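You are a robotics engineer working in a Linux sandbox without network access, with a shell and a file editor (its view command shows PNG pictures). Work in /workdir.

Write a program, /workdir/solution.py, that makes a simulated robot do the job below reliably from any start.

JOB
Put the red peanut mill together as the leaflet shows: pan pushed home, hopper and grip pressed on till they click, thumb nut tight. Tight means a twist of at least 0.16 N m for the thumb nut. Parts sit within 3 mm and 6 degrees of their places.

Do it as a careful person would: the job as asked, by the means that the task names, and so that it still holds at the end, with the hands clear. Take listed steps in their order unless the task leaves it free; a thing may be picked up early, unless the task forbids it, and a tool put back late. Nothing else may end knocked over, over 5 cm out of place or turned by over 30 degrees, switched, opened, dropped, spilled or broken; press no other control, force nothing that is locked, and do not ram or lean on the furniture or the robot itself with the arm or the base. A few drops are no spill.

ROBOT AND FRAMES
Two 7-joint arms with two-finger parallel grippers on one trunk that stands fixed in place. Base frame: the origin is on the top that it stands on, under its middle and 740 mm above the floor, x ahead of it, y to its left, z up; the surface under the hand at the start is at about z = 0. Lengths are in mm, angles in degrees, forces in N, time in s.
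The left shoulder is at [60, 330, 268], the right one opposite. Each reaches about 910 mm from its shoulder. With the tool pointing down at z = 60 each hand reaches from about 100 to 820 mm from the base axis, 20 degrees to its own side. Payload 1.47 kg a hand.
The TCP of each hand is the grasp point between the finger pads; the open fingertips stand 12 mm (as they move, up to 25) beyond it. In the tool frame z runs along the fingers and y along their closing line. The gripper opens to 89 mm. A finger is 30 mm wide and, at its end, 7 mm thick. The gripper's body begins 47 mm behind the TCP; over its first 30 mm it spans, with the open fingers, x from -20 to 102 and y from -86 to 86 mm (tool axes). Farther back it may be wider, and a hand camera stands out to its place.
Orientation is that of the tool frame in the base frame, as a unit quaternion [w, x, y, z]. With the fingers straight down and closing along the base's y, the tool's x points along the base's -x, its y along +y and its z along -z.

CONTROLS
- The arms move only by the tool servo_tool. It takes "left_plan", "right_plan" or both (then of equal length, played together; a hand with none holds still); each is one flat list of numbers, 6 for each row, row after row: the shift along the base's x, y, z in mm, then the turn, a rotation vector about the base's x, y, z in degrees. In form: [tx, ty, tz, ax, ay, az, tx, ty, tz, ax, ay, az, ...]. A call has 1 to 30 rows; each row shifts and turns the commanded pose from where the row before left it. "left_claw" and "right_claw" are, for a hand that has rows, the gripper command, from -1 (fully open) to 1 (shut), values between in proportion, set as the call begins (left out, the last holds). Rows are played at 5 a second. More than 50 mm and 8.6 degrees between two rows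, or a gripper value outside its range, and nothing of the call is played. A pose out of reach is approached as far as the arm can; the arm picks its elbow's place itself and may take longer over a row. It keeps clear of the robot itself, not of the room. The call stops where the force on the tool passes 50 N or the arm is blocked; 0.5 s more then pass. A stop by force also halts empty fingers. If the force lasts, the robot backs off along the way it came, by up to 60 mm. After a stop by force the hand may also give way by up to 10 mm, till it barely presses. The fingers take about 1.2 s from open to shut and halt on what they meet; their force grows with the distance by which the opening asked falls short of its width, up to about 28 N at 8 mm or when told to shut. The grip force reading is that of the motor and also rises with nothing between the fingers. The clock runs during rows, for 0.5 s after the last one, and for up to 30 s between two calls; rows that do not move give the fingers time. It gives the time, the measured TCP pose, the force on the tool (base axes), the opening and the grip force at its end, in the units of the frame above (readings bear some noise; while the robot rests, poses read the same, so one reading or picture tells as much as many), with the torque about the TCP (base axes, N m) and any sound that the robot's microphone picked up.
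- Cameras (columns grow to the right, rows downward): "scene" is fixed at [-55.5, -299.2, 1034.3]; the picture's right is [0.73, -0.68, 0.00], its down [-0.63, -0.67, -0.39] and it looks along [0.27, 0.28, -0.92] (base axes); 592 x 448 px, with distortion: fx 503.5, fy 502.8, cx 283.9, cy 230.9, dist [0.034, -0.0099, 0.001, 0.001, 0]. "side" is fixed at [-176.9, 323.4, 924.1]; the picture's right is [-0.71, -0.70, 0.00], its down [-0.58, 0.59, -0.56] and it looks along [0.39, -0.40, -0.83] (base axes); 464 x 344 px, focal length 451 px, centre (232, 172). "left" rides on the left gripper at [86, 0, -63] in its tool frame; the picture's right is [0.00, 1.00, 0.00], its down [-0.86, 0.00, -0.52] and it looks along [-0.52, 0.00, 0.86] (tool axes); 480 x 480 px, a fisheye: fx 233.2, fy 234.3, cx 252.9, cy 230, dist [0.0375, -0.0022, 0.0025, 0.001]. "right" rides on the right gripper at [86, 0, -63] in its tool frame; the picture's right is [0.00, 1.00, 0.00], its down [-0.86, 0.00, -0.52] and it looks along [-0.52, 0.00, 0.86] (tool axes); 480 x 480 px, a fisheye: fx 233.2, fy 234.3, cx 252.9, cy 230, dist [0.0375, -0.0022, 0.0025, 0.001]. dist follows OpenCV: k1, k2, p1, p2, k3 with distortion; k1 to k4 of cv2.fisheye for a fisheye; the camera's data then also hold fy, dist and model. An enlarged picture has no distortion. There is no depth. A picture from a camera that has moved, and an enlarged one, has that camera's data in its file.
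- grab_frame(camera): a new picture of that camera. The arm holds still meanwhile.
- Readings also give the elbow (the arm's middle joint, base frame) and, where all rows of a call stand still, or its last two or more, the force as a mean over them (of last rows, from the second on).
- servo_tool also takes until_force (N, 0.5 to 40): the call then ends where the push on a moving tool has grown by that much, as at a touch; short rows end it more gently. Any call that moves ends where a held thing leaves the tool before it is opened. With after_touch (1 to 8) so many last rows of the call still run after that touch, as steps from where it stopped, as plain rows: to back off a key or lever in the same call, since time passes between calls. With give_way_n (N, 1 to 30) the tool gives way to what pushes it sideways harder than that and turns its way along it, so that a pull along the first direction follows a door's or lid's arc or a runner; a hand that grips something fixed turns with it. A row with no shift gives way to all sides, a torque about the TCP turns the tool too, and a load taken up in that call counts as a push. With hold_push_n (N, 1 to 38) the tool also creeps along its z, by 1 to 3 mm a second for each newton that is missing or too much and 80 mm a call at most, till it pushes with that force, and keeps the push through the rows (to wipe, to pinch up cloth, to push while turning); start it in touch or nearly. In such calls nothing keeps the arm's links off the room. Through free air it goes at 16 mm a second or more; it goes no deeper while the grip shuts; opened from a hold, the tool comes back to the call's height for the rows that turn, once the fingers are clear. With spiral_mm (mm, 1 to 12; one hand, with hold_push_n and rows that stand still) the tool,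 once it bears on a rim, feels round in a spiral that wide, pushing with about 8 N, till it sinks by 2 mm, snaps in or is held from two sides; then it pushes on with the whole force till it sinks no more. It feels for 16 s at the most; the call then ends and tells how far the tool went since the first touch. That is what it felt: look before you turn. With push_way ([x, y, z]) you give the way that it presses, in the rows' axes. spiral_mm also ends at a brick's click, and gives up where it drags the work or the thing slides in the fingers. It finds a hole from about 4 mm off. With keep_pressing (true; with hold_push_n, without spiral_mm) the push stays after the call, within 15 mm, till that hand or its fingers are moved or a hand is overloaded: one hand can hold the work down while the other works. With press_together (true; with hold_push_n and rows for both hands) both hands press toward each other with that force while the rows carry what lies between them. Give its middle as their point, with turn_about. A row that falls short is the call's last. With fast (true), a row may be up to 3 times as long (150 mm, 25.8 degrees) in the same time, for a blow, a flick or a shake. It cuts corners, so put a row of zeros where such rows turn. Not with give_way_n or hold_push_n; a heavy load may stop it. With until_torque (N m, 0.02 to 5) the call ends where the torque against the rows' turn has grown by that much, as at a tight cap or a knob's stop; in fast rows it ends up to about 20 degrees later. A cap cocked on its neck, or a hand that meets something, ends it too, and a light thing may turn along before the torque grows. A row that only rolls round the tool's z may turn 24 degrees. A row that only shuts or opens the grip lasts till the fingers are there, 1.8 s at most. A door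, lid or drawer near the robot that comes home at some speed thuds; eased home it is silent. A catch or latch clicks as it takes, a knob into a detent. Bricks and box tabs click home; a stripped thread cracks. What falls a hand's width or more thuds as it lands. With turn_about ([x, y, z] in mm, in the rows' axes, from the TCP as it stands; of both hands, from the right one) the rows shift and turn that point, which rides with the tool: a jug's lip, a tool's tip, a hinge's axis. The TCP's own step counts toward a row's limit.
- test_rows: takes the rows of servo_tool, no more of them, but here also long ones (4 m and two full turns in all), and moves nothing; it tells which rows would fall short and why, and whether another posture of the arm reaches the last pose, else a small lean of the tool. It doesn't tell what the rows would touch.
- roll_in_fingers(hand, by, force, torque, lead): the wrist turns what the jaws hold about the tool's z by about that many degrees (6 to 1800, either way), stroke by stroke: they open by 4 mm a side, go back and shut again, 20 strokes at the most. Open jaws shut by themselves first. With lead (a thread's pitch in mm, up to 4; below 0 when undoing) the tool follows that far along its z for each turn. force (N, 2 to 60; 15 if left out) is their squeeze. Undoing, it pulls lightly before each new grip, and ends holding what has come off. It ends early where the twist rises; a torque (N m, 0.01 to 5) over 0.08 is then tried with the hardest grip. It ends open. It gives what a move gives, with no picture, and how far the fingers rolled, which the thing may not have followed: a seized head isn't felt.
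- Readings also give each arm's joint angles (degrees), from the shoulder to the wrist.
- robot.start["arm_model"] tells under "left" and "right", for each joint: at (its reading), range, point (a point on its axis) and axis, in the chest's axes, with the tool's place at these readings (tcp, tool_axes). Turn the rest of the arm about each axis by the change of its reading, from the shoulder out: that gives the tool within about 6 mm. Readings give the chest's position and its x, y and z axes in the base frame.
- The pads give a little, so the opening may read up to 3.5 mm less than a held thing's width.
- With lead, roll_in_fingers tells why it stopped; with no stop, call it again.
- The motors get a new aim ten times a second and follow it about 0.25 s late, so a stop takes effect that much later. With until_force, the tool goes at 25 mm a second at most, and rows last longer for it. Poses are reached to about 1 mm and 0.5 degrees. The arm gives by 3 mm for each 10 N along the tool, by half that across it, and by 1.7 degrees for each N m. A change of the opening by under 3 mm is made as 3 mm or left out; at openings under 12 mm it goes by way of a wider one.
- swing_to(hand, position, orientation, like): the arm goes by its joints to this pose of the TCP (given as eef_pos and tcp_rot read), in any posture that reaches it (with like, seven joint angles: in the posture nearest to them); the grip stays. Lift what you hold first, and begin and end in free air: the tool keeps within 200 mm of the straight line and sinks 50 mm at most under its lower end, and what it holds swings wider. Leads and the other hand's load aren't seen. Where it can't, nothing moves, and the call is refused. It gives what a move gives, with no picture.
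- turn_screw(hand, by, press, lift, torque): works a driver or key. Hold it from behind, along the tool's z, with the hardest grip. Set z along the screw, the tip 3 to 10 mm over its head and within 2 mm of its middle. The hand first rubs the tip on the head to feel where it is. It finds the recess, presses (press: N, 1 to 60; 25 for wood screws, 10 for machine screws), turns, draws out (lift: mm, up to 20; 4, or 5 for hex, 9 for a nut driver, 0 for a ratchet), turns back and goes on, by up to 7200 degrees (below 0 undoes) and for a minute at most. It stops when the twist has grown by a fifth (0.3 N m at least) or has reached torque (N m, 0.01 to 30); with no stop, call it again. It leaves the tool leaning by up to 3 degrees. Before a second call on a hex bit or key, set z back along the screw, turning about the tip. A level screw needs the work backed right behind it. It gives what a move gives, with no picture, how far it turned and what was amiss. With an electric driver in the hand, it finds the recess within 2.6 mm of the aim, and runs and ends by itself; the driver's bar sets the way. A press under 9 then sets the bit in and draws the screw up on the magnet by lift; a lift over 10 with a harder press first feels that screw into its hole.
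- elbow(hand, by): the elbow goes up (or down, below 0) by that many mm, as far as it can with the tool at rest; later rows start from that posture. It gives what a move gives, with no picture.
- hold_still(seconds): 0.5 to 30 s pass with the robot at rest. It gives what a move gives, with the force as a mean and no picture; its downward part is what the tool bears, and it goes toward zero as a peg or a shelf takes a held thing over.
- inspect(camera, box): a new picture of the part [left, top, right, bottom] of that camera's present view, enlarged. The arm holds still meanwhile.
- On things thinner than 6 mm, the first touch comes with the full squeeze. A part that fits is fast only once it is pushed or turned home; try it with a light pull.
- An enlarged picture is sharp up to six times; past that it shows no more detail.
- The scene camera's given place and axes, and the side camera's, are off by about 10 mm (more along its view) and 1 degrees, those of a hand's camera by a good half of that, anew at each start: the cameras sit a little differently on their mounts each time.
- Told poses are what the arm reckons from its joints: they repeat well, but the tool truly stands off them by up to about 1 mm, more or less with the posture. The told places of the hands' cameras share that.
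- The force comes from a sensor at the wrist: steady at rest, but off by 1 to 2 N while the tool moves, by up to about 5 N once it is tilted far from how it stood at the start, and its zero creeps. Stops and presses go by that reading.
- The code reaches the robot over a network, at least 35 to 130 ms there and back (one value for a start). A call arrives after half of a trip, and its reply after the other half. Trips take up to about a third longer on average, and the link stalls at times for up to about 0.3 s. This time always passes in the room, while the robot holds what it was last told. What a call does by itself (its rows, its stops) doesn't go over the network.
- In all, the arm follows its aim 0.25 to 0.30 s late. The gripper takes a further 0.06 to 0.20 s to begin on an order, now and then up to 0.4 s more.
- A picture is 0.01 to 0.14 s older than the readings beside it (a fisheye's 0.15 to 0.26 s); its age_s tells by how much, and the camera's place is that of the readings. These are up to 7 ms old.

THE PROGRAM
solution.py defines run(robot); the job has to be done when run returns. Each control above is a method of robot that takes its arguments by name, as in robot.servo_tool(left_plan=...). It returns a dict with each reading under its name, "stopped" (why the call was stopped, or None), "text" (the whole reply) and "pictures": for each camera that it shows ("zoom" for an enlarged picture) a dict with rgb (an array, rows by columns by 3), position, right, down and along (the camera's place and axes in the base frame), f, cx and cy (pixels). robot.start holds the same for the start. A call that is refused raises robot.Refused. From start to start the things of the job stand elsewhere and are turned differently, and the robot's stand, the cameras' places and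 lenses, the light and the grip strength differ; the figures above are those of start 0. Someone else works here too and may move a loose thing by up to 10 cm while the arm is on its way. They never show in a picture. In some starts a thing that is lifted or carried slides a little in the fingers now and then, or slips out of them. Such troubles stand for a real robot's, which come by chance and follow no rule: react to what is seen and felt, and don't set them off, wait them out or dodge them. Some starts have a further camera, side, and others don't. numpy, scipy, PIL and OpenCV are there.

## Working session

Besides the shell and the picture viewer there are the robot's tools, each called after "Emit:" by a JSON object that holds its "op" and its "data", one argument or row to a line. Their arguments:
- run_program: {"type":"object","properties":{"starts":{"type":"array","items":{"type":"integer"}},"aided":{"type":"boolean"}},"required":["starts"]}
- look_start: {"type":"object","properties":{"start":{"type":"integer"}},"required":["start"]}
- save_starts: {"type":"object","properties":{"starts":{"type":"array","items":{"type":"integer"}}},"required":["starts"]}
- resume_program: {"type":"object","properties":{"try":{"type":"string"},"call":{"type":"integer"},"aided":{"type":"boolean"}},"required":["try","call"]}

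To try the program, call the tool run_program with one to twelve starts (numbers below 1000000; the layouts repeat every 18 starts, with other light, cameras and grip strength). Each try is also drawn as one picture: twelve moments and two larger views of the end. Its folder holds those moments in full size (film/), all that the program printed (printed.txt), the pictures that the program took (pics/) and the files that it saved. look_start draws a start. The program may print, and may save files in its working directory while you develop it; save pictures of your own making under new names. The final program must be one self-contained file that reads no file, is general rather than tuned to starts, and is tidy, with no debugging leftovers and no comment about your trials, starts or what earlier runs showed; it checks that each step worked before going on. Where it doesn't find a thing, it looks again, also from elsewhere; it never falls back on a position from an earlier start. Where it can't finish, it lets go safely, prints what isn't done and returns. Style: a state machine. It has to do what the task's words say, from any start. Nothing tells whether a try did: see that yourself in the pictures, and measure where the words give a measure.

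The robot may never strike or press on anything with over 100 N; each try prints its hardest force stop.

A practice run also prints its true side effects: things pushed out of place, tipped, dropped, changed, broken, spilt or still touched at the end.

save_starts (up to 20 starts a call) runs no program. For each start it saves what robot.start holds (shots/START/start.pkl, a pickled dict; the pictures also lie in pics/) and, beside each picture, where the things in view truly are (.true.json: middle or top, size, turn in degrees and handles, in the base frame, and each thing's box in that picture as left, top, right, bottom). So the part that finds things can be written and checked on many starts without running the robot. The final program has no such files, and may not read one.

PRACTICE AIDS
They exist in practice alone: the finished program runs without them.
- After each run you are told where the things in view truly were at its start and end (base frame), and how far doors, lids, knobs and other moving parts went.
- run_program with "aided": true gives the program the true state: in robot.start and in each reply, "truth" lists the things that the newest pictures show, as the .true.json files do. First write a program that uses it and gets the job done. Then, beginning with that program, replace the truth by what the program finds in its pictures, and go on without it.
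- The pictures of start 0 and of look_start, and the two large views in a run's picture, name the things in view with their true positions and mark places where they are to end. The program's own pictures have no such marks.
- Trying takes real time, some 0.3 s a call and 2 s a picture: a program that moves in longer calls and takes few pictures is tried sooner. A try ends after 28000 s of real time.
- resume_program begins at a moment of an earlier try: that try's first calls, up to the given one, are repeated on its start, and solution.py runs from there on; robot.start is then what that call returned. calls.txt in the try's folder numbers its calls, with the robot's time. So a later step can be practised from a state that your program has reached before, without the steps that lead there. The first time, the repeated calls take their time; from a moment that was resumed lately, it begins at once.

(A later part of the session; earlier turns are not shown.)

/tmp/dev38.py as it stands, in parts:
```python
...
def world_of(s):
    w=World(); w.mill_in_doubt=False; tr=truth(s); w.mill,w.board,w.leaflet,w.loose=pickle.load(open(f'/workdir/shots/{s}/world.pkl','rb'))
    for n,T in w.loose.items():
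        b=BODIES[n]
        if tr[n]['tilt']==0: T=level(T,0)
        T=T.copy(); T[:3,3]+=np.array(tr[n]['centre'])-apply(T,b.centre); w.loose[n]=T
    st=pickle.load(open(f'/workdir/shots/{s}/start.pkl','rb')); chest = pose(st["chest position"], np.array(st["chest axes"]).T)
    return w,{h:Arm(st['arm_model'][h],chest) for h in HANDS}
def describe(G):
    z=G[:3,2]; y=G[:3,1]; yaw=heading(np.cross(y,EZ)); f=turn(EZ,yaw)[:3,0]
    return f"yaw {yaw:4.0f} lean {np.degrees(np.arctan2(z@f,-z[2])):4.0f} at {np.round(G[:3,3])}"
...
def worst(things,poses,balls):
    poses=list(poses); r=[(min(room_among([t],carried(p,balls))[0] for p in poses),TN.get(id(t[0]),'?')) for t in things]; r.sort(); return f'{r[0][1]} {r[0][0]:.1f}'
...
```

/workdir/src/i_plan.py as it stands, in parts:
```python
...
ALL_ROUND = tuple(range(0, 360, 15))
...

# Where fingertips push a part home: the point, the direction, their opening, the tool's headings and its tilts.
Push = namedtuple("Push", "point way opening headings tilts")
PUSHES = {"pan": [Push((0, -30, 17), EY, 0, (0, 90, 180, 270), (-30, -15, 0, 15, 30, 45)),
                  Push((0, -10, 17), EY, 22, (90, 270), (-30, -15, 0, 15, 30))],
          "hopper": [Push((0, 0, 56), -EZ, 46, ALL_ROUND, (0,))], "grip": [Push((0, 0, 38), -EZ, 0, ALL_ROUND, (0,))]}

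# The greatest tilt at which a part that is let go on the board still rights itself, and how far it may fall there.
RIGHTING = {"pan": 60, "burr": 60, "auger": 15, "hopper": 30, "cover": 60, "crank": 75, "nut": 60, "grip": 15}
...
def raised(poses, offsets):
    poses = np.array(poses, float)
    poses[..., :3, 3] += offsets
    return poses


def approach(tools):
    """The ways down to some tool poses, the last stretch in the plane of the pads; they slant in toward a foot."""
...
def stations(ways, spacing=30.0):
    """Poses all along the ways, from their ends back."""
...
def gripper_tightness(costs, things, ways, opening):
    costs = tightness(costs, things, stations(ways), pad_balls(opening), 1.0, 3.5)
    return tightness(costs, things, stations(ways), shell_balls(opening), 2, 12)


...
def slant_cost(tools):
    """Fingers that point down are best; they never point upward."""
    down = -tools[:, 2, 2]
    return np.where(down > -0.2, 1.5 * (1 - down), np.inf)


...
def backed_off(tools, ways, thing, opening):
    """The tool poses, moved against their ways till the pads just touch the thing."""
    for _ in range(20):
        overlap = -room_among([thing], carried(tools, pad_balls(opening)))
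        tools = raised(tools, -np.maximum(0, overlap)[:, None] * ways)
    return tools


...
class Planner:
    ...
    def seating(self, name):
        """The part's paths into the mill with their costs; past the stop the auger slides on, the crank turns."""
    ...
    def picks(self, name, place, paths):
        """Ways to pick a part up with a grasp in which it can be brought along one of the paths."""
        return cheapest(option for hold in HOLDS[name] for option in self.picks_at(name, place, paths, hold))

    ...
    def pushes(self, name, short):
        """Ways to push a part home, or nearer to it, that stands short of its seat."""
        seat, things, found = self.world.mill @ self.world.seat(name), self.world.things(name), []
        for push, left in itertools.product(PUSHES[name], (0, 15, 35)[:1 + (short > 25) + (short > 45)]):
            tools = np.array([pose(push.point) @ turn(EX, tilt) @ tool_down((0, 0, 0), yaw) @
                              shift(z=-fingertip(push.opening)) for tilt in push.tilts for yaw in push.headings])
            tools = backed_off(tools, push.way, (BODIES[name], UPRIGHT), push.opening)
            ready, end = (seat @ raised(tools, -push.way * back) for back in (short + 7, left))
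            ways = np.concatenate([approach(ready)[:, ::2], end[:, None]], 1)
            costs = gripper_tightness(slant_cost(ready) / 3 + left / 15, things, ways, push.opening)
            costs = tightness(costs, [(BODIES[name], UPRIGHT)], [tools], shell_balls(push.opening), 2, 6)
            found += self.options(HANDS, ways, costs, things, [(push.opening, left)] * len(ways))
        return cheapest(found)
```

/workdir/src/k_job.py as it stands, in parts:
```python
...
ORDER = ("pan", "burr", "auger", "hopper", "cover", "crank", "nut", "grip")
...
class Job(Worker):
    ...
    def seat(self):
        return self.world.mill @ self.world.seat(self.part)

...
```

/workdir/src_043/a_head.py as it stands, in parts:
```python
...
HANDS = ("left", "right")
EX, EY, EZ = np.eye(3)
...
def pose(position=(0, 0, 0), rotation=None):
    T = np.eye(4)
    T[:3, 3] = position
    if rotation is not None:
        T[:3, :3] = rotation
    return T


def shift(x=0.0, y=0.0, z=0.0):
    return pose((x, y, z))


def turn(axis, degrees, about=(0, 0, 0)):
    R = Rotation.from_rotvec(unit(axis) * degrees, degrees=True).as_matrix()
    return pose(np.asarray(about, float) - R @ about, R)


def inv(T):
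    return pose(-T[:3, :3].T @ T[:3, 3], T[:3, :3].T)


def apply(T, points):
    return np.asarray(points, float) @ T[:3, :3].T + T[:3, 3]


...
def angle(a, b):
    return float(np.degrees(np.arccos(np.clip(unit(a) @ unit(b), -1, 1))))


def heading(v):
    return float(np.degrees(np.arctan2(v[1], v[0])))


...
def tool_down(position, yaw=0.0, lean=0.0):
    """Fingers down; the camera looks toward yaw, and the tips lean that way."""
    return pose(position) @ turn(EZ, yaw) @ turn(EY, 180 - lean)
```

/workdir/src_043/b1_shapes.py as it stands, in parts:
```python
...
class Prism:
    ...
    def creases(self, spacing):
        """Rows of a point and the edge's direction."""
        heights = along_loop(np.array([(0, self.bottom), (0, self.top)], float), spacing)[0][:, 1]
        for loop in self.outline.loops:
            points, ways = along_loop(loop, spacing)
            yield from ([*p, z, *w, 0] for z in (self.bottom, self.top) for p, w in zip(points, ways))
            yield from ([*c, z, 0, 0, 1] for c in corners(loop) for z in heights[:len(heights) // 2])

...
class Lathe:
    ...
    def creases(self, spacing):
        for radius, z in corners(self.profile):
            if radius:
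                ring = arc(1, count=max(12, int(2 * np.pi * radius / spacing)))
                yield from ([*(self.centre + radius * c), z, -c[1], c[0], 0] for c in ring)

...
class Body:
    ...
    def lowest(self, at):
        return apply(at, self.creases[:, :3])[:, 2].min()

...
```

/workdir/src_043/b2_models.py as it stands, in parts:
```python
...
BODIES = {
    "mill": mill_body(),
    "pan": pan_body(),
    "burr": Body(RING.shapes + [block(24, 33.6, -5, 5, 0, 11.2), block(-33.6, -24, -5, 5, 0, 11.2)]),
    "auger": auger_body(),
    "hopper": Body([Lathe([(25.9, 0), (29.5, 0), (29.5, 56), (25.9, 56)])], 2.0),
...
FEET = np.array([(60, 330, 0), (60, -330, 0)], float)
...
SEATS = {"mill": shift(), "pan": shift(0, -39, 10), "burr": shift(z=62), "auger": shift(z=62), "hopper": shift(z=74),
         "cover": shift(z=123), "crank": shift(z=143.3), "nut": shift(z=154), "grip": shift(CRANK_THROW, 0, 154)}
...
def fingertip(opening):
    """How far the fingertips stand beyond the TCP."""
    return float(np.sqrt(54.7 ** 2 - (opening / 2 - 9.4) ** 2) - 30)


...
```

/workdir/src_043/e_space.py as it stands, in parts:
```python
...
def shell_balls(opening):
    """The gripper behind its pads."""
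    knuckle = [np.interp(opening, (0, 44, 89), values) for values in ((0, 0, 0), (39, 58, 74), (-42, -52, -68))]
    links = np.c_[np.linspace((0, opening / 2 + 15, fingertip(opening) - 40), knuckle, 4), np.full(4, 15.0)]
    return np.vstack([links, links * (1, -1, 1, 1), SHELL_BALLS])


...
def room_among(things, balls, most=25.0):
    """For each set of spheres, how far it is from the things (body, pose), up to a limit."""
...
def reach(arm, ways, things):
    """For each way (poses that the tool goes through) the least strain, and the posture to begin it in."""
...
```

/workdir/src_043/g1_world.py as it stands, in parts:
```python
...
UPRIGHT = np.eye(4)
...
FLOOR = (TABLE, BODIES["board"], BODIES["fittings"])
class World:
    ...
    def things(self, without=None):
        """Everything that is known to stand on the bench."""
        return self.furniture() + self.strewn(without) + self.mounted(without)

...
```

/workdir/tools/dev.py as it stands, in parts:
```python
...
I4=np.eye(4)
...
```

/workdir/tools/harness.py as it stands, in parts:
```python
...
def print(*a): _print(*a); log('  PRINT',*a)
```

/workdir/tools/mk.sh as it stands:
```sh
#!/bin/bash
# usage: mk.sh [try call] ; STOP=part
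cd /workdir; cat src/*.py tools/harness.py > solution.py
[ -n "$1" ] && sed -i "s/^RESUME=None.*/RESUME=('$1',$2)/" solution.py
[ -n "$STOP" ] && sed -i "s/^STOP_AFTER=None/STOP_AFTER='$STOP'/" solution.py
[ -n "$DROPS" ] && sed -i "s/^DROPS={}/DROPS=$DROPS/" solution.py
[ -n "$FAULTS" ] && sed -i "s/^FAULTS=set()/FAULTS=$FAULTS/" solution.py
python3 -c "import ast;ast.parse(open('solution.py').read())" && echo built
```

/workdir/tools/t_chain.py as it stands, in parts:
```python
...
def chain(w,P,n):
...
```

```bash
cd /workdir && cat > tools/t_new.py <<'E'
exec(open('/workdir/tools/t_chain.py').read().split("if __name__")[0])
OLD=[world_of(s) for s in range(18)]
def synth(seed):
    rng=np.random.default_rng(seed); a,arms=OLD[rng.integers(18)]; b=OLD[rng.integers(18)][0]
    w=World(); w.mill_in_doubt=False
    w.board=pose((*rng.normal(size=2)*(8,25),0))@a.board@turn(EZ,rng.normal()*2)
    w.leaflet=pose((w.board-b.board)[:3,3]*(1,1,0))@b.leaflet
    c=w.board[:3,3]+(rng.uniform(-60,40),rng.uniform(-50,80),0); c[2]=8
    w.mill=pose(c)@turn(EZ,rng.uniform(0,360))@shift(0,20)
    for n in rng.permutation(ORDER):
        B=BODIES[n]; pts=B.creases[::3,:3]; things=[t for t in w.things(n) if t[0] not in FLOOR[:2]]
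        while True:
            o=OLD[rng.integers(18)][0]; src=o.loose[n if rng.random()<.6 else ORDER[rng.integers(8)]]
            xy=src[:2,3]-o.board[:2,3]+w.board[:2,3]+rng.normal(size=2)*25
            att=OLD[rng.integers(18)][0].loose[n].copy(); t=angle(att[:3,2],EZ)
            if t<60: att=I4.copy()
            att[:3,3]=0; R=turn(EZ,rng.uniform(0,360))@att; R=pose(-apply(R,B.centre))@R
            on=np.all(np.abs(apply(inv(w.board),(*xy,0))[:2])<(310,140))
            T=pose((*xy,8*on-B.lowest(R)))@R; P=np.c_[apply(T,pts)+(0,0,.6),np.zeros(len(pts))][None]
            if room_among(things,P)[0]>10 and room_among([t for t in w.things(n) if t[0] is BODIES['board']],P)[0]>0.2 and xy[0]>45: w.loose[str(n)]=T; break
    return w,arms
def whole(seed):
    w,arms=synth(seed); P=Planner(arms,w); t0=time.time(); notes=[]
    line=f"{seed} mill {w.mill[:2,3].round()} {heading(w.mill[:3,0]):.0f} leaf {w.leaflet[0,3]:.0f}:"
    for n in ORDER:
        c=apply(w.loose[n],BODIES[n].centre).round(); last=[]
        fit=P.fittings
        def f(h,g): last[:]=fit(h,g); return last
        P.fittings=f; r=chain(w,P,n); del P.fittings; w.loose.pop(n,None)
        ok=isinstance(r[-1],str) and r[-1].startswith('in')
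        line+=f" {n[:2]}{r[-1][3:] if ok else '!!'}{'s'*(len(r)-1)*ok}"
        if not ok or len(r)>2: notes.append(f'    {n} at {c} {r}')
        if n in PUSHES and ok:
            short=-(inv(w.mill@w.seat(n))@last[0].detail[-1])[1,3].round() if n=='pan' else 0
            w.seats[n]=SEATS[n]; k=0
            while True:
                p=P.pushes(n,short); line+=f'p{p[0].cost:.0f}' if p else ' NOPUSH'; k+=1
                if not p or not p[0].detail[1] or k>3: break
                short=p[0].detail[1]
        w.seats[n]=SEATS[n]@turn(EY,3.5*(n=='crank'))
    print('\n'.join([line+f' {time.time()-t0:.0f}s']+notes),flush=True)
if __name__=='__main__':
    for s in range(int(sys.argv[1]),int(sys.argv[2])): whole(s)
E
export OMP_NUM_THREADS=1 OPENBLAS_NUM_THREADS=1; (timeout 560 python3 tools/t_new.py 0 40 > /tmp/n1.txt 2>&1 &); timeout 560 python3 tools/t_new.py 40 80 > /tmp/n2.txt 2>&1; sleep 2; cat /tmp/n1.txt /tmp/n2.txt | cut -c1-230
```

```text
Traceback (most recent call last):
  File "/workdir/tools/t_new.py", line 43, in <module>
    for s in range(int(sys.argv[1]),int(sys.argv[2])): whole(s)
                                                       ~~~~~^^^
  File "/workdir/tools/t_new.py", line 29, in whole
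    P.fittings=f; r=chain(w,P,n); del P.fittings; w.loose.pop(n,None)
                    ~~~~~^^^^^^^
  File "<string>", line 22, in chain
NameError: name 'aligning' is not defined
40 mill [290.  43.] 171 leaf 468: pa1.9p0 bu3.4 au2.3 ho1.3p0 co2.5 cr2.2 nu1.5 gr3.5p0 33s
Traceback (most recent call last):
  File "/workdir/tools/t_new.py", line 43, in <module>
    for s in range(int(sys.argv[1]),int(sys.argv[2])): whole(s)
                                                       ~~~~~^^^
  File "/workdir/tools/t_new.py", line 29, in whole
    P.fittings=f; r=chain(w,P,n); del P.fittings; w.loose.pop(n,None)
                    ~~~~~^^^^^^^
  File "<string>", line 22, in chain
NameError: name 'aligning' is not defined
```

```bash
cd /workdir && sed -i '1a def aligning(a,b,c): return turn(np.cross(a,b)+1e-9*EX,angle(a,b),c)' tools/t_chain.py; export OMP_NUM_THREADS=1 OPENBLAS_NUM_THREADS=1; (timeout 570 python3 tools/t_new.py 0 40 > /tmp/n1.txt 2>&1 &); timeout 570 python3 tools/t_new.py 41 80 > /tmp/n2.txt 2>&1; sleep 2; cat /tmp/n1.txt /tmp/n2.txt | cut -c1-230
```

```text
0 mill [381. 152.] -142 leaf 527: pa5.3p1 bu3.2s au1.1 ho1.0p0 co1.9 cr2.2 nu1.5 gr3.1p0 41s
1 mill [344. 121.] -62 leaf 549: pa2.5p1 bu3.5 au0.9 ho1.2p0 co1.9 cr1.9 nu1.4 gr5.3p0 31s
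2 mill [326. 125.] 68 leaf 525: pa1.8p0 bu3.3 au4.4 ho1.1p0 co2.4 cr2.4 nu1.5 gr2.1p0 26s
3 mill [280. -64.] 172 leaf 517: pa2.0p0 bu3.5 au1.1 ho1.1p0 co2.2 cr3.6 nu1.5 gr3.4p0 30s
4 mill [347.  74.] -71 leaf 505: pa2.1p1 bu3.7 au1.1 ho1.4p0 co1.9 cr2.3 nu1.5 gr4.0p0 32s
5 mill [ 201. -134.] 147 leaf 428: pa2.1p0 bu3.6s au1.3 ho1.6p0 co2.5 cr4.9 nu1.6 gr2.6p0 37s
6 mill [388.  19.] -115 leaf 557: pa3.2p0 bu3.7 au4.0 ho1.5p0 co2.0 cr2.4 nu1.4 gr3.7p0 28s
7 mill [313.  46.] 2 leaf 523: pa1.8p0 bu4.0 au1.2 ho1.0p0 co2.4 cr2.2 nu1.4 gr5.7p0 32s
8 mill [ 286. -162.] 158 leaf 440: pa1.6sp0 bu3.2 au1.9 ho1.4p0 co3.0 cr3.0 nu1.6 gr2.8p0 31s
9 mill [352. -27.] -50 leaf 487: pa1.6p0 bu4.0 au0.8 ho1.2p0 co1.9 cr3.1 nu1.5 gr3.1p0 34s
10 mill [333. -33.] -112 leaf 505: pa2.0p0 bu3.5s au1.1 ho1.0p0 co2.5 cr2.2 nu1.5s gr4.0p0 38s
11 mill [293. 144.] 25 leaf 531: pa2.5p0 bu4.0 au1.3 ho1.5p0 co2.4 cr2.4 nu2.5s gr3.8p0 34s
12 mill [286. -36.] -119 leaf 474: pa1.8p0 bu3.4 au1.5 ho1.7p0 co2.2 cr2.5 nu1.6 gr4.4p0 34s
13 mill [272. 113.] -139 leaf 473: pa4.4sp4 NOPUSH bu3.9 au1.4 ho1.3p0 co2.9 cr2.3 nu1.5 gr3.1p0 37s
14 mill [352.   8.] -86 leaf 489: pa2.0p0 bu3.8 au0.9 ho1.1p0 co2.3 cr3.8 nu1.6 gr3.1p0 36s
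15 mill [359. -39.] -101 leaf 525: pa2.1p0 bu4.5 au2.1 ho1.2p0 co2.0 cr2.3 nu1.4 gr3.7p0 32s
16 mill [333.  40.] -45 leaf 488: pa1.5p0 bu3.9 au0.9 ho1.4p0 co2.8 cr3.5 nu1.6 gr3.5p0 34s
41 mill [313. -49.] -176 leaf 469: pa1.7p0 bu3.6s au1.4 ho1.3p0 co2.7 cr3.4 nu1.8s gr4.0p0 43s
42 mill [291. 158.] -86 leaf 506: pa2.1sp1 bu3.1 au2.9 ho1.2p0 co2.5 cr6.2 nu2.0 gr2.9p0 30s
43 mill [336.  12.] -89 leaf 497: pa4.8p1 bu3.4 au0.8 ho2.2p0 co2.1 cr2.1 nu1.4 gr3.7p0 32s
44 mill [217. -31.] 59 leaf 462: pa1.8p0 bu3.3 au6.0 ho1.1p0 co2.0 cr2.3 nu1.5 gr3.9p0 26s
45 mill [341.  92.] -73 leaf 502: pa3.1p1 bu4.0 au2.8 ho1.1p0 co2.3 cr2.1 nu1.4 gr1.6p0 30s
46 mill [370. -13.] -133 leaf 499: pa4.1p0 bu4.0 au0.8 ho2.2p0 co2.6 cr2.3 nu1.5 gr3.4p0 35s
47 mill [348.  11.] 72 leaf 515: pa3.3p0 bu3.9 au1.5 ho1.5p0 co1.9 cr2.4 nu1.4 gr4.0p0 35s
48 mill [362.  75.] -148 leaf 553: pa2.3sp0 bu4.2 au0.9 ho1.4p0 co2.4 cr2.2 nu1.8 gr3.6p0 35s
49 mill [332. -60.] -81 leaf 514: pa3.6p0 bu3.3 au0.9 ho1.3p0 co1.9 cr3.2 nu1.4s gr4.5p0 35s
50 mill [305.   8.] 23 leaf 511: pa4.2p0 bu4.4 au1.5 ho1.5p0 co2.3 cr2.3 nu2.0 gr4.5p0 30s
51 mill [ 344. -107.] -70 leaf 484: pa3.8sp0 bu3.2 au1.2 ho1.1p0 co1.9 cr2.2 nu1.5 gr4.8p0 35s
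52 mill [327.  27.] 143 leaf 523: pa1.8p0 bu3.9 au1.5 ho1.1p0 co2.1 cr2.4 nu3.5 gr5.5p0 32s
53 mill [291.  94.] -65 leaf 488: pa4.7p1 bu3.5 au3.2 ho1.0p0 co2.8 cr2.3 nu2.1 gr3.4p0 29s
54 mill [305.  -3.] -120 leaf 520: pa1.8p0 bu3.8 au2.2 ho1.1p0 co2.1 cr2.1 nu1.4 gr2.9p0 35s
55 mill [326.   3.] -106 leaf 479: pa4.4p0 bu3.7 au3.6 ho1.4p0 co1.8 cr2.1 nu1.9 gr4.2p0 28s
56 mill [321. -85.] -142 leaf 498: pa1.7p0 bu3.2 au4.1 ho1.2p0 co2.8 cr2.6 nu1.7 gr1.8p0 28s
57 mill [304.  52.] 155 leaf 517: pa2.3p0 bu3.5s au2.9 ho1.0p0 co2.0 cr2.7 nu1.8s gr3.1p0 33s
```

```bash
cd /workdir && cat > /tmp/p1.py <<'E'
exec(open('/workdir/tools/t_new.py').read().split("if __name__")[0])
w,arms=synth(int(sys.argv[1])); P=Planner(arms,w)
for n,T in w.loose.items(): print(n,apply(inv(w.mill)@T,BODIES[n].centre).round(),apply(T,BODIES[n].centre).round())
print([ (round(o.cost,1),o.hand) for o in P.picks('pan',w.loose['pan'],P.seating('pan'))[:3]])
del w.loose['pan']; w.seats['pan']=SEATS['pan']
for short in (60,40,35,20,15,0): print(short,[(round(o.cost,1),o.hand,o.detail,describe(inv(w.mill)@o.way[-1])) for o in P.pushes('pan',short)[:2]])
w.loose={}
for short in (60,35,15,0): print(short,[(round(o.cost,1),o.hand,o.detail,describe(inv(w.mill)@o.way[-1])) for o in P.pushes('pan',short)[:2]])
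E
python3 /tmp/p1.py 13
```

```text
Traceback (most recent call last):
  File "/tmp/p1.py", line 1, in <module>
    exec(open('/workdir/tools/t_new.py').read().split("if __name__")[0])
    ~~~~^^^^^^^^^^^^^^^^^^^^^^^^^^^^^^^^^^^^^^^^^^^^^^^^^^^^^^^^^^^^^^^^
  File "<string>", line 1
    exec(open('/workdir/tools/t_chain.py').read().split("
                                                        ^
SyntaxError: unterminated string literal (detected at line 1)
```

```bash
cd /workdir && sed -i "s/split(\"if __name__\")\[0\])/rsplit('if __name__',1)[0])/" /tmp/p1.py && python3 /tmp/p1.py 13
```

```text
crank [-236.  -43.   13.] [422. 300.  21.]
grip [172. 376.   7.] [ 389. -284.   15.]
burr [182.  89.  12.] [193. -73.  20.]
hopper [-172. -184.   28.] [281. 365.  36.]
auger [308. 148.  38.] [ 136. -200.   46.]
nut [-146.   39.    8.] [408. 180.  16.]
pan [ -93. -237.   18.] [187. 353.  26.]
cover [  36. -162.    1.] [138. 212.   9.]
[]
60 [(np.float64(4.5), 'right', (0, 35), 'yaw  -90 lean    0 at [   0. -121.   51.]'), (np.float64(15.0), 'left', (0, 35), 'yaw  -90 lean    0 at [   0. -121.   51.]')]
40 []
35 []
20 [(np.float64(1.0), 'right', (0, 0), 'yaw   -0 lean    0 at [ -0. -82.  51.]'), (np.float64(1.3), 'right', (0, 0), 'yaw  180 lean    0 at [  0. -82.  51.]')]
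15 [(np.float64(0.8), 'right', (0, 0), 'yaw   -0 lean    0 at [ -0. -82.  51.]'), (np.float64(1.1), 'right', (0, 0), 'yaw  180 lean    0 at [  0. -82.  51.]')]
0 [(np.float64(0.8), 'right', (0, 0), 'yaw   -0 lean    0 at [ -0. -82.  51.]'), (np.float64(1.1), 'right', (0, 0), 'yaw  180 lean    0 at [  0. -82.  51.]')]
60 [(np.float64(4.5), 'right', (0, 35), 'yaw  -90 lean    0 at [   0. -121.   51.]'), (np.float64(15.0), 'left', (0, 35), 'yaw  -90 lean    0 at [   0. -121.   51.]')]
35 []
15 [(np.float64(0.8), 'right', (0, 0), 'yaw   -0 lean    0 at [ -0. -82.  51.]'), (np.float64(1.1), 'right', (0, 0), 'yaw  180 lean    0 at [  0. -82.  51.]')]
0 [(np.float64(0.8), 'right', (0, 0), 'yaw   -0 lean    0 at [ -0. -82.  51.]'), (np.float64(1.1), 'right', (0, 0), 'yaw  180 lean    0 at [  0. -82.  51.]')]
```

```bash
cd /workdir && cat > /tmp/p2.py <<'E'
exec(open('/workdir/tools/t_new.py').read().rsplit('if __name__',1)[0])
w,arms=synth(13); P=Planner(arms,w); w.loose={}; name='pan'; short=35; left=15
seat, things = w.mill @ w.seat(name), w.things(name)
print(apply(inv(w.mill),FEET))
for push in PUSHES[name]:
  for tilt in push.tilts:
    for yaw in (0,45,90,135,180,225,270,315):
            tools = np.array([pose(push.point) @ turn(EX, tilt) @ tool_down((0, 0, 0), yaw) @ shift(z=-fingertip(push.opening))])
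            tools = backed_off(tools, push.way, (BODIES[name], UPRIGHT), push.opening)
            ready, end = (seat @ raised(tools, -push.way * back) for back in (short + 7, left))
            ways = np.concatenate([approach(ready)[:, ::2], end[:, None]], 1)
            c=gripper_tightness(np.zeros(1), things, ways, push.opening)
            if push.opening==0: print(push.opening,tilt,yaw,c,worst(things,stations(ways),shell_balls(push.opening)),[reach(arms[h],ways,things)[0] for h in HANDS] if np.isfinite(c[0]) else '')
E
python3 /tmp/p2.py
```

```text
[[  18.11 -302.82   -8.  ]
 [ 450.8   195.55   -8.  ]]
0 -30 0 [inf] mill -13.1 
0 -30 45 [inf] mill -13.6 
0 -30 90 [inf] mill -13.3 
0 -30 135 [inf] mill -13.6 
0 -30 180 [inf] mill -13.1 
0 -30 225 [inf] mill -13.9 
0 -30 270 [inf] mill -18.4 
0 -30 315 [inf] mill -13.9 
0 -15 0 [inf] mill 0.5 
0 -15 45 [0.14] mill 8.3 [array([inf]), array([0.58])]
0 -15 90 [0.15] mill 8.1 [array([inf]), array([inf])]
0 -15 135 [0.14] mill 8.3 [array([inf]), array([0.74])]
0 -15 180 [inf] mill 0.5 
0 -15 225 [0.31] mill 6.4 [array([inf]), array([0.84])]
0 -15 270 [inf] mill -13.2 
0 -15 315 [0.31] mill 6.4 [array([inf]), array([0.61])]
0 0 0 [0.] mill 16.4 [array([inf]), array([inf])]
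0 0 45 [0.] ? 25.0 [array([inf]), array([0.99])]
0 0 90 [inf] foot -5.8 
0 0 135 [0.] ? 25.0 [array([inf]), array([inf])]
0 0 180 [0.] mill 16.4 [array([inf]), array([inf])]
0 0 225 [0.] ? 25.0 [array([inf]), array([3.36])]
0 0 270 [inf] mill -11.8 
0 0 315 [0.] ? 25.0 [array([inf]), array([0.53])]
0 15 0 [inf] foot -2.0 
0 15 45 [inf] foot -2.6 
0 15 90 [inf] foot -30.4 
0 15 135 [0.97] foot 2.1 [array([inf]), array([inf])]
0 15 180 [inf] foot -2.0 
0 15 225 [inf] foot -2.6 
0 15 270 [0.13] mill 8.4 [array([inf]), array([inf])]
0 15 315 [0.72] foot 3.5 [array([inf]), array([inf])]
0 30 0 [inf] foot -50.3 
0 30 45 [inf] foot -44.0 
0 30 90 [inf] foot -45.9 
0 30 135 [inf] foot -32.6 
0 30 180 [inf] foot -50.3 
0 30 225 [inf] foot -44.0 
0 30 270 [inf] foot -23.9 
0 30 315 [inf] foot -32.6 
0 45 0 [inf] foot -62.4 
0 45 45 [inf] foot -61.9 
0 45 90 [inf] foot -56.4 
0 45 135 [inf] foot -57.5 
0 45 180 [inf] foot -62.4 
0 45 225 [inf] foot -61.9 
0 45 270 [inf] foot -56.4 
0 45 315 [inf] foot -57.5 
```

```bash
cd /workdir && python3 - <<'E'
p='src/i_plan.py'; s=open(p).read()
old=s[s.index("# Where fingertips push a part home"):s.index("# The greatest tilt at which")]
new='''# Where fingertips push a part home: the point, the direction, their opening, the tool's headings and tilts, the cost.
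Push = namedtuple("Push", "point way opening headings tilts cost")
PUSHES = {"pan": [Push((0, -30, 17), EY, 0, (0, 90, 180, 270), (-30, -15, 0, 15, 30, 45), 0),
                  Push((0, -30, 17), EY, 0, (45, 135, 225, 315), (-15, 0, 15), 2),
                  Push((0, -10, 17), EY, 22, (90, 270), (-30, -15, 0, 15, 30), 0)],
          "hopper": [Push((0, 0, 56), -EZ, 46, ALL_ROUND, (0,), 0)],
          "grip": [Push((0, 0, 38), -EZ, 0, ALL_ROUND, (0,), 0)]}

'''
s=s.replace(old,new).replace("gripper_tightness(slant_cost(ready) / 3 + left / 15, things","gripper_tightness(push.cost + slant_cost(ready) / 3 + left / 15, things")
open(p,'w').write(s)
E
python3 /tmp/p1.py 13 | tail -10 | cut -c1-150; tools/mk.sh; export OMP_NUM_THREADS=1 OPENBLAS_NUM_THREADS=1; (nice -n 19 timeout 3000 python3 tools/t_new.py 100 200 > /tmp/n1.txt 2>&1 &)
```

```text
60 [(np.float64(3.1), 'right', (0, 0), 'yaw  -45 lean    0 at [ -0. -87.  51.]'), (np.float64(3.2), 'right', (0, 0), 'yaw   45 lean    0 at [ -0. -87.
40 [(np.float64(2.5), 'right', (0, 0), 'yaw  -45 lean    0 at [ -0. -87.  51.]'), (np.float64(3.0), 'right', (0, 0), 'yaw   45 lean    0 at [ -0. -87.
35 [(np.float64(2.5), 'right', (0, 0), 'yaw  -45 lean    0 at [ -0. -87.  51.]'), (np.float64(3.0), 'right', (0, 0), 'yaw   45 lean    0 at [ -0. -87.
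20 [(np.float64(1.0), 'right', (0, 0), 'yaw   -0 lean    0 at [ -0. -82.  51.]'), (np.float64(1.3), 'right', (0, 0), 'yaw  180 lean    0 at [  0. -82.
15 [(np.float64(0.8), 'right', (0, 0), 'yaw   -0 lean    0 at [ -0. -82.  51.]'), (np.float64(1.1), 'right', (0, 0), 'yaw  180 lean    0 at [  0. -82.
0 [(np.float64(0.8), 'right', (0, 0), 'yaw   -0 lean    0 at [ -0. -82.  51.]'), (np.float64(1.1), 'right', (0, 0), 'yaw  180 lean    0 at [  0. -82. 
60 [(np.float64(3.1), 'right', (0, 0), 'yaw  -45 lean    0 at [ -0. -87.  51.]'), (np.float64(3.2), 'right', (0, 0), 'yaw   45 lean    0 at [ -0. -87.
35 [(np.float64(2.5), 'right', (0, 0), 'yaw  -45 lean    0 at [ -0. -87.  51.]'), (np.float64(3.0), 'right', (0, 0), 'yaw   45 lean    0 at [ -0. -87.
15 [(np.float64(0.8), 'right', (0, 0), 'yaw   -0 lean    0 at [ -0. -82.  51.]'), (np.float64(1.1), 'right', (0, 0), 'yaw  180 lean    0 at [  0. -82.
0 [(np.float64(0.8), 'right', (0, 0), 'yaw   -0 lean    0 at [ -0. -82.  51.]'), (np.float64(1.1), 'right', (0, 0), 'yaw  180 lean    0 at [  0. -82. 
built
```

Emit:
{"op": "run_program", "data": {
  "starts": [101,102,103,104,105,106,107,108,109]
}}

```text
start 101: the program ran to its end; ended at 1023 s after 562 calls; force stops 0; side effects: none; picture: runs/049_start101/film.png
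truly, at the start (base frame, mm): peanut mill middle [233.0, -43.0, 90.0], turned 152.0 degrees; catch pan middle [392.0, 188.0, 26.0], turned 127.0 degrees; ring burr middle [257.0, -340.0, 19.0], turned -174.0 degrees; auger middle [262.0, -173.0, 54.0], turned 101.0 degrees; hopper cover middle [188.0, 240.0, 17.0], turned 0.0 degrees; crank middle [123.0, -187.0, 19.0], turned 2.0 degrees; hopper middle [283.0, 271.0, 36.0], turned -27.0 degrees; thumb nut middle [235.0, 171.0, 16.0], turned 102.0 degrees; crank grip middle [433.0, -262.0, 19.0], turned 16.0 degrees; mill leaflet middle [560.0, -25.0, 133.0], turned -90.0 degrees; mill board middle [285.0, -25.0, 12.0], turned -90.0 degrees
truly, at the end (base frame, mm): peanut mill middle [234.0, -44.0, 90.0], turned 152.0 degrees; catch pan middle [233.0, -46.0, 36.0], turned 152.0 degrees; ring burr middle [224.0, -62.0, 82.0], turned 152.0 degrees; auger middle [224.0, -62.0, 116.0], turned 62.0 degrees; hopper cover middle [224.0, -61.0, 140.0], turned 48.0 degrees; crank middle [192.0, -45.0, 163.0], turned 152.0 degrees; hopper middle [224.0, -61.0, 110.0], turned -40.0 degrees; thumb nut middle [224.0, -61.0, 169.0], turned -122.0 degrees; crank grip middle [157.0, -26.0, 177.0], turned 33.0 degrees
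The mill is assembled.

start 102: the program ran to its end; ended at 1017 s after 551 calls; force stops 0; side effects: none; picture: runs/049_start102/film.png
truly, at the start (base frame, mm): peanut mill middle [226.0, -114.0, 90.0], turned -87.0 degrees; catch pan middle [117.0, 114.0, 25.0], turned 12.0 degrees; ring burr middle [340.0, -435.0, 17.0], turned -144.0 degrees; auger middle [157.0, -497.0, 15.0], turned 2.0 degrees; hopper cover middle [368.0, 175.0, 17.0], turned -72.0 degrees; crank middle [375.0, -217.0, 26.0], turned -165.0 degrees; hopper middle [255.0, 105.0, 36.0], turned -20.0 degrees; thumb nut middle [401.0, 44.0, 16.0], turned 106.0 degrees; crank grip middle [474.0, -324.0, 14.0], turned -158.0 degrees; mill leaflet middle [555.0, -90.0, 133.0], turned -87.0 degrees; mill board middle [276.0, -111.0, 12.0], turned -87.0 degrees; feeder leaflet middle [579.0, -175.0, 813.0], turned -90.0 degrees
truly, at the end (base frame, mm): peanut mill middle [226.0, -114.0, 90.0], turned -87.0 degrees; catch pan middle [229.0, -113.0, 36.0], turned -87.0 degrees; ring burr middle [246.0, -113.0, 82.0], turned -87.0 degrees; auger middle [246.0, -113.0, 116.0], turned 3.0 degrees; hopper cover middle [246.0, -113.0, 140.0], turned -114.0 degrees; crank middle [248.0, -149.0, 163.0], turned -87.0 degrees; hopper middle [246.0, -113.0, 110.0], turned -32.0 degrees; thumb nut middle [246.0, -113.0, 169.0], turned -70.0 degrees; crank grip middle [250.0, -189.0, 177.0], turned -140.0 degrees
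The mill is assembled.

start 103: the program ran to its end; ended at 1037 s after 599 calls; force stops 0; side effects: none; picture: runs/049_start103/film.png
truly, at the start (base frame, mm): peanut mill middle [279.0, 30.0, 90.0], turned -94.0 degrees; catch pan middle [264.0, 158.0, 26.0], turned 117.0 degrees; ring burr middle [448.0, -114.0, 20.0], turned 178.0 degrees; auger middle [377.0, -130.0, 54.0], turned -97.0 degrees; hopper cover middle [424.0, 173.0, 17.0], turned 172.0 degrees; crank middle [268.0, -248.0, 21.0], turned -25.0 degrees; hopper middle [362.0, 328.0, 36.0], turned -70.0 degrees; thumb nut middle [262.0, 338.0, 16.0], turned -4.0 degrees; crank grip middle [441.0, -248.0, 22.0], turned 25.0 degrees; mill board middle [329.0, 27.0, 12.0], turned -94.0 degrees; mill leaflet middle [608.0, -2.0, 133.0], turned -91.0 degrees
truly, at the end (base frame, mm): peanut mill middle [280.0, 30.0, 90.0], turned -94.0 degrees; catch pan middle [282.0, 30.0, 36.0], turned -94.0 degrees; ring burr middle [300.0, 29.0, 82.0], turned 86.0 degrees; auger middle [300.0, 29.0, 116.0], turned -94.0 degrees; hopper cover middle [300.0, 29.0, 140.0], turned 138.0 degrees; crank middle [297.0, -7.0, 163.0], turned -94.0 degrees; hopper middle [300.0, 29.0, 110.0], turned -119.0 degrees; thumb nut middle [300.0, 29.0, 169.0], turned 30.0 degrees; crank grip middle [294.0, -47.0, 177.0], turned 50.0 degrees
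nut, carry: it has shifted in the fingers
The mill is assembled.

start 104: the program ran to its end; ended at 1038 s after 575 calls; force stops 0; side effects: none; picture: runs/049_start104/film.png
truly, at the start (base frame, mm): peanut mill middle [386.0, -53.0, 90.0], turned 103.0 degrees; catch pan middle [365.0, 92.0, 26.0], turned 1.0 degrees; ring burr middle [314.0, -188.0, 20.0], turned 76.0 degrees; auger middle [174.0, -190.0, 46.0], turned -139.0 degrees; hopper cover middle [485.0, 206.0, 17.0], turned 117.0 degrees; crank middle [351.0, -281.0, 21.0], turned -32.0 degrees; hopper middle [441.0, 115.0, 36.0], turned -83.0 degrees; thumb nut middle [297.0, 80.0, 16.0], turned 34.0 degrees; crank grip middle [53.0, -205.0, 14.0], turned -83.0 degrees; mill leaflet middle [610.0, -101.0, 133.0], turned -89.0 degrees; mill board middle [352.0, -61.0, 12.0], turned -90.0 degrees
truly, at the end (base frame, mm): peanut mill middle [386.0, -53.0, 90.0], turned 103.0 degrees; catch pan middle [383.0, -54.0, 36.0], turned 103.0 degrees; ring burr middle [366.0, -58.0, 82.0], turned 103.0 degrees; auger middle [366.0, -58.0, 116.0], turned 102.0 degrees; hopper cover middle [367.0, -58.0, 140.0], turned 85.0 degrees; crank middle [359.0, -22.0, 163.0], turned 102.0 degrees; hopper middle [366.0, -58.0, 110.0], turned -100.0 degrees; thumb nut middle [366.0, -58.0, 169.0], turned -172.0 degrees; crank grip middle [350.0, 17.0, 177.0], turned -78.0 degrees
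pan, pick: the pan isn't where it was
The mill is assembled.

start 105: the program ran to its end; ended at 1026 s after 591 calls; force stops 0; side effects: none; picture: runs/049_start105/film.png
truly, at the start (base frame, mm): peanut mill middle [299.0, 84.0, 90.0], turned -90.0 degrees; catch pan middle [373.0, 362.0, 26.0], turned 43.0 degrees; ring burr middle [271.0, -201.0, 20.0], turned 17.0 degrees; auger middle [115.0, -99.0, 46.0], turned -110.0 degrees; hopper cover middle [408.0, 224.0, 17.0], turned 177.0 degrees; crank middle [336.0, -76.0, 25.0], turned -29.0 degrees; hopper middle [260.0, 353.0, 36.0], turned -161.0 degrees; thumb nut middle [498.0, 320.0, 12.0], turned -83.0 degrees; crank grip middle [458.0, -261.0, 14.0], turned -67.0 degrees; mill board middle [349.0, 83.0, 12.0], turned -90.0 degrees; mill leaflet middle [606.0, 76.0, 133.0], turned -89.0 degrees
truly, at the end (base frame, mm): peanut mill middle [299.0, 84.0, 90.0], turned -91.0 degrees; catch pan middle [302.0, 84.0, 36.0], turned -91.0 degrees; ring burr middle [319.0, 84.0, 82.0], turned -91.0 degrees; auger middle [319.0, 84.0, 116.0], turned -91.0 degrees; hopper cover middle [319.0, 84.0, 140.0], turned 146.0 degrees; crank middle [318.0, 47.0, 163.0], turned -92.0 degrees; hopper middle [319.0, 84.0, 110.0], turned 153.0 degrees; thumb nut middle [319.0, 84.0, 169.0], turned 56.0 degrees; crank grip middle [317.0, 7.0, 177.0], turned -1.0 degrees
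grip, carry: it has shifted in the fingers
The mill is assembled.

start 106: the program ran to its end; ended at 1336 s after 816 calls; force stops 0; side effects: none; picture: runs/049_start106/film.png
truly, at the start (base frame, mm): peanut mill middle [313.0, 29.0, 90.0], turned -175.0 degrees; catch pan middle [283.0, 168.0, 26.0], turned -92.0 degrees; ring burr middle [196.0, -105.0, 20.0], turned -77.0 degrees; auger middle [126.0, -224.0, 15.0], turned 106.0 degrees; hopper cover middle [138.0, 197.0, 9.0], turned -114.0 degrees; crank middle [422.0, -160.0, 25.0], turned -145.0 degrees; hopper middle [322.0, 266.0, 36.0], turned -98.0 degrees; thumb nut middle [438.0, 327.0, 16.0], turned -141.0 degrees; crank grip middle [403.0, -316.0, 14.0], turned -129.0 degrees; mill board middle [335.0, 31.0, 12.0], turned -92.0 degrees; mill leaflet middle [610.0, 25.0, 133.0], turned -90.0 degrees
truly, at the end (base frame, mm): peanut mill middle [313.0, 29.0, 90.0], turned -175.0 degrees; catch pan middle [314.0, 26.0, 36.0], turned -175.0 degrees; ring burr middle [315.0, 9.0, 82.0], turned -175.0 degrees; auger middle [315.0, 9.0, 116.0], turned 96.0 degrees; hopper cover middle [315.0, 9.0, 140.0], turned -142.0 degrees; crank middle [279.0, 6.0, 163.0], turned -175.0 degrees; hopper middle [315.0, 9.0, 110.0], turned -138.0 degrees; thumb nut middle [315.0, 9.0, 169.0], turned 19.0 degrees; crank grip middle [711.0, -318.0, 14.0], turned 71.0 degrees
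grip, carry: the right arm's swing was cut short: stopped (right hand): the held thing left the tool; the commanded pose is now the measured one
grip, take_stock: it wasn't found
grip, take_stock: it wasn't found
grip, take_stock: it wasn't found
Not done: grip

start 107: the program ran to its end; ended at 1136 s after 667 calls; force stops 0; side effects: none; picture: runs/049_start107/film.png
truly, at the start (base frame, mm): peanut mill middle [348.0, -47.0, 90.0], turned 43.0 degrees; catch pan middle [305.0, 119.0, 26.0], turned -11.0 degrees; ring burr middle [214.0, -254.0, 20.0], turned -1.0 degrees; auger middle [443.0, -234.0, 54.0], turned 13.0 degrees; hopper cover middle [333.0, 291.0, 14.0], turned 38.0 degrees; crank middle [442.0, 172.0, 21.0], turned -163.0 degrees; hopper middle [210.0, 169.0, 36.0], turned -85.0 degrees; thumb nut middle [213.0, 15.0, 16.0], turned -51.0 degrees; crank grip middle [331.0, -235.0, 22.0], turned -14.0 degrees; mill leaflet middle [618.0, -73.0, 133.0], turned -90.0 degrees; mill board middle [341.0, -31.0, 12.0], turned -87.0 degrees
truly, at the end (base frame, mm): peanut mill middle [348.0, -47.0, 90.0], turned 43.0 degrees; catch pan middle [347.0, -45.0, 36.0], turned 43.0 degrees; ring burr middle [335.0, -32.0, 82.0], turned 43.0 degrees; auger middle [335.0, -33.0, 116.0], turned -47.0 degrees; hopper cover middle [335.0, -33.0, 140.0], turned -23.0 degrees; crank middle [362.0, -8.0, 163.0], turned 43.0 degrees; hopper middle [335.0, -32.0, 110.0], turned -117.0 degrees; thumb nut middle [335.0, -32.0, 169.0], turned 146.0 degrees; crank grip middle [391.0, 19.0, 177.0], turned -95.0 degrees; mill leaflet middle [618.0, -73.0, 133.0], turned -90.0 degrees; mill board middle [341.0, -31.0, 12.0], turned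 -87.0 degrees
pan, pick: the pan isn't where it was
auger, carry: the right arm's swing was cut short: stopped (right hand): the held thing left the tool; the commanded pose is now the measured one
crank, carry: the left arm's swing was cut short: stopped (left hand): the held thing left the tool; the commanded pose is now the measured one
The mill is assembled.

start 108: the program ran to its end; ended at 1165 s after 632 calls; force stops 0; side effects: none; picture: runs/049_start108/film.png
truly, at the start (base frame, mm): peanut mill middle [244.0, -20.0, 90.0], turned -91.0 degrees; catch pan middle [140.0, 167.0, 23.0], turned -60.0 degrees; ring burr middle [91.0, -144.0, 12.0], turned -47.0 degrees; auger middle [250.0, -306.0, 54.0], turned 122.0 degrees; hopper cover middle [378.0, 222.0, 17.0], turned 101.0 degrees; crank middle [363.0, -169.0, 29.0], turned -107.0 degrees; hopper middle [229.0, 263.0, 36.0], turned -175.0 degrees; thumb nut middle [380.0, 114.0, 16.0], turned 69.0 degrees; crank grip middle [356.0, -417.0, 14.0], turned -99.0 degrees; mill leaflet middle [558.0, -130.0, 133.0], turned -89.0 degrees; mill board middle [294.0, -21.0, 12.0], turned -91.0 degrees
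truly, at the end (base frame, mm): peanut mill middle [245.0, -20.0, 90.0], turned -91.0 degrees; catch pan middle [247.0, -20.0, 36.0], turned -91.0 degrees; ring burr middle [265.0, -20.0, 82.0], turned -91.0 degrees; auger middle [265.0, -20.0, 116.0], turned 88.0 degrees; hopper cover middle [264.0, -21.0, 140.0], turned 53.0 degrees; crank middle [263.0, -57.0, 163.0], turned -92.0 degrees; hopper middle [265.0, -20.0, 110.0], turned -133.0 degrees; thumb nut middle [265.0, -20.0, 169.0], turned -117.0 degrees; crank grip middle [262.0, -96.0, 177.0], turned -112.0 degrees
The mill is assembled.

start 109: the program ran to its end; ended at 1010 s after 574 calls; force stops 0; side effects: none; picture: runs/049_start109/film.png
truly, at the start (base frame, mm): peanut mill middle [279.0, 64.0, 90.0], turned -94.0 degrees; catch pan middle [256.0, 202.0, 26.0], turned 51.0 degrees; ring burr middle [226.0, -110.0, 20.0], turned 179.0 degrees; auger middle [285.0, -304.0, 15.0], turned -13.0 degrees; hopper cover middle [368.0, 298.0, 17.0], turned -7.0 degrees; crank middle [452.0, -94.0, 21.0], turned -82.0 degrees; hopper middle [283.0, 349.0, 36.0], turned -138.0 degrees; thumb nut middle [464.0, 184.0, 16.0], turned 37.0 degrees; crank grip middle [437.0, -341.0, 14.0], turned 117.0 degrees; mill leaflet middle [611.0, 8.0, 133.0], turned -91.0 degrees; mill board middle [329.0, 61.0, 12.0], turned -94.0 degrees
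truly, at the end (base frame, mm): peanut mill middle [279.0, 64.0, 90.0], turned -94.0 degrees; catch pan middle [282.0, 64.0, 36.0], turned -94.0 degrees; ring burr middle [299.0, 63.0, 82.0], turned 86.0 degrees; auger middle [299.0, 64.0, 116.0], turned -93.0 degrees; hopper cover middle [299.0, 64.0, 140.0], turned -40.0 degrees; crank middle [297.0, 27.0, 163.0], turned -93.0 degrees; hopper middle [299.0, 63.0, 110.0], turned 173.0 degrees; thumb nut middle [299.0, 63.0, 169.0], turned -128.0 degrees; crank grip middle [295.0, -13.0, 177.0], turned 114.0 degrees
auger, carry: it has shifted in the fingers
The mill is assembled.
```

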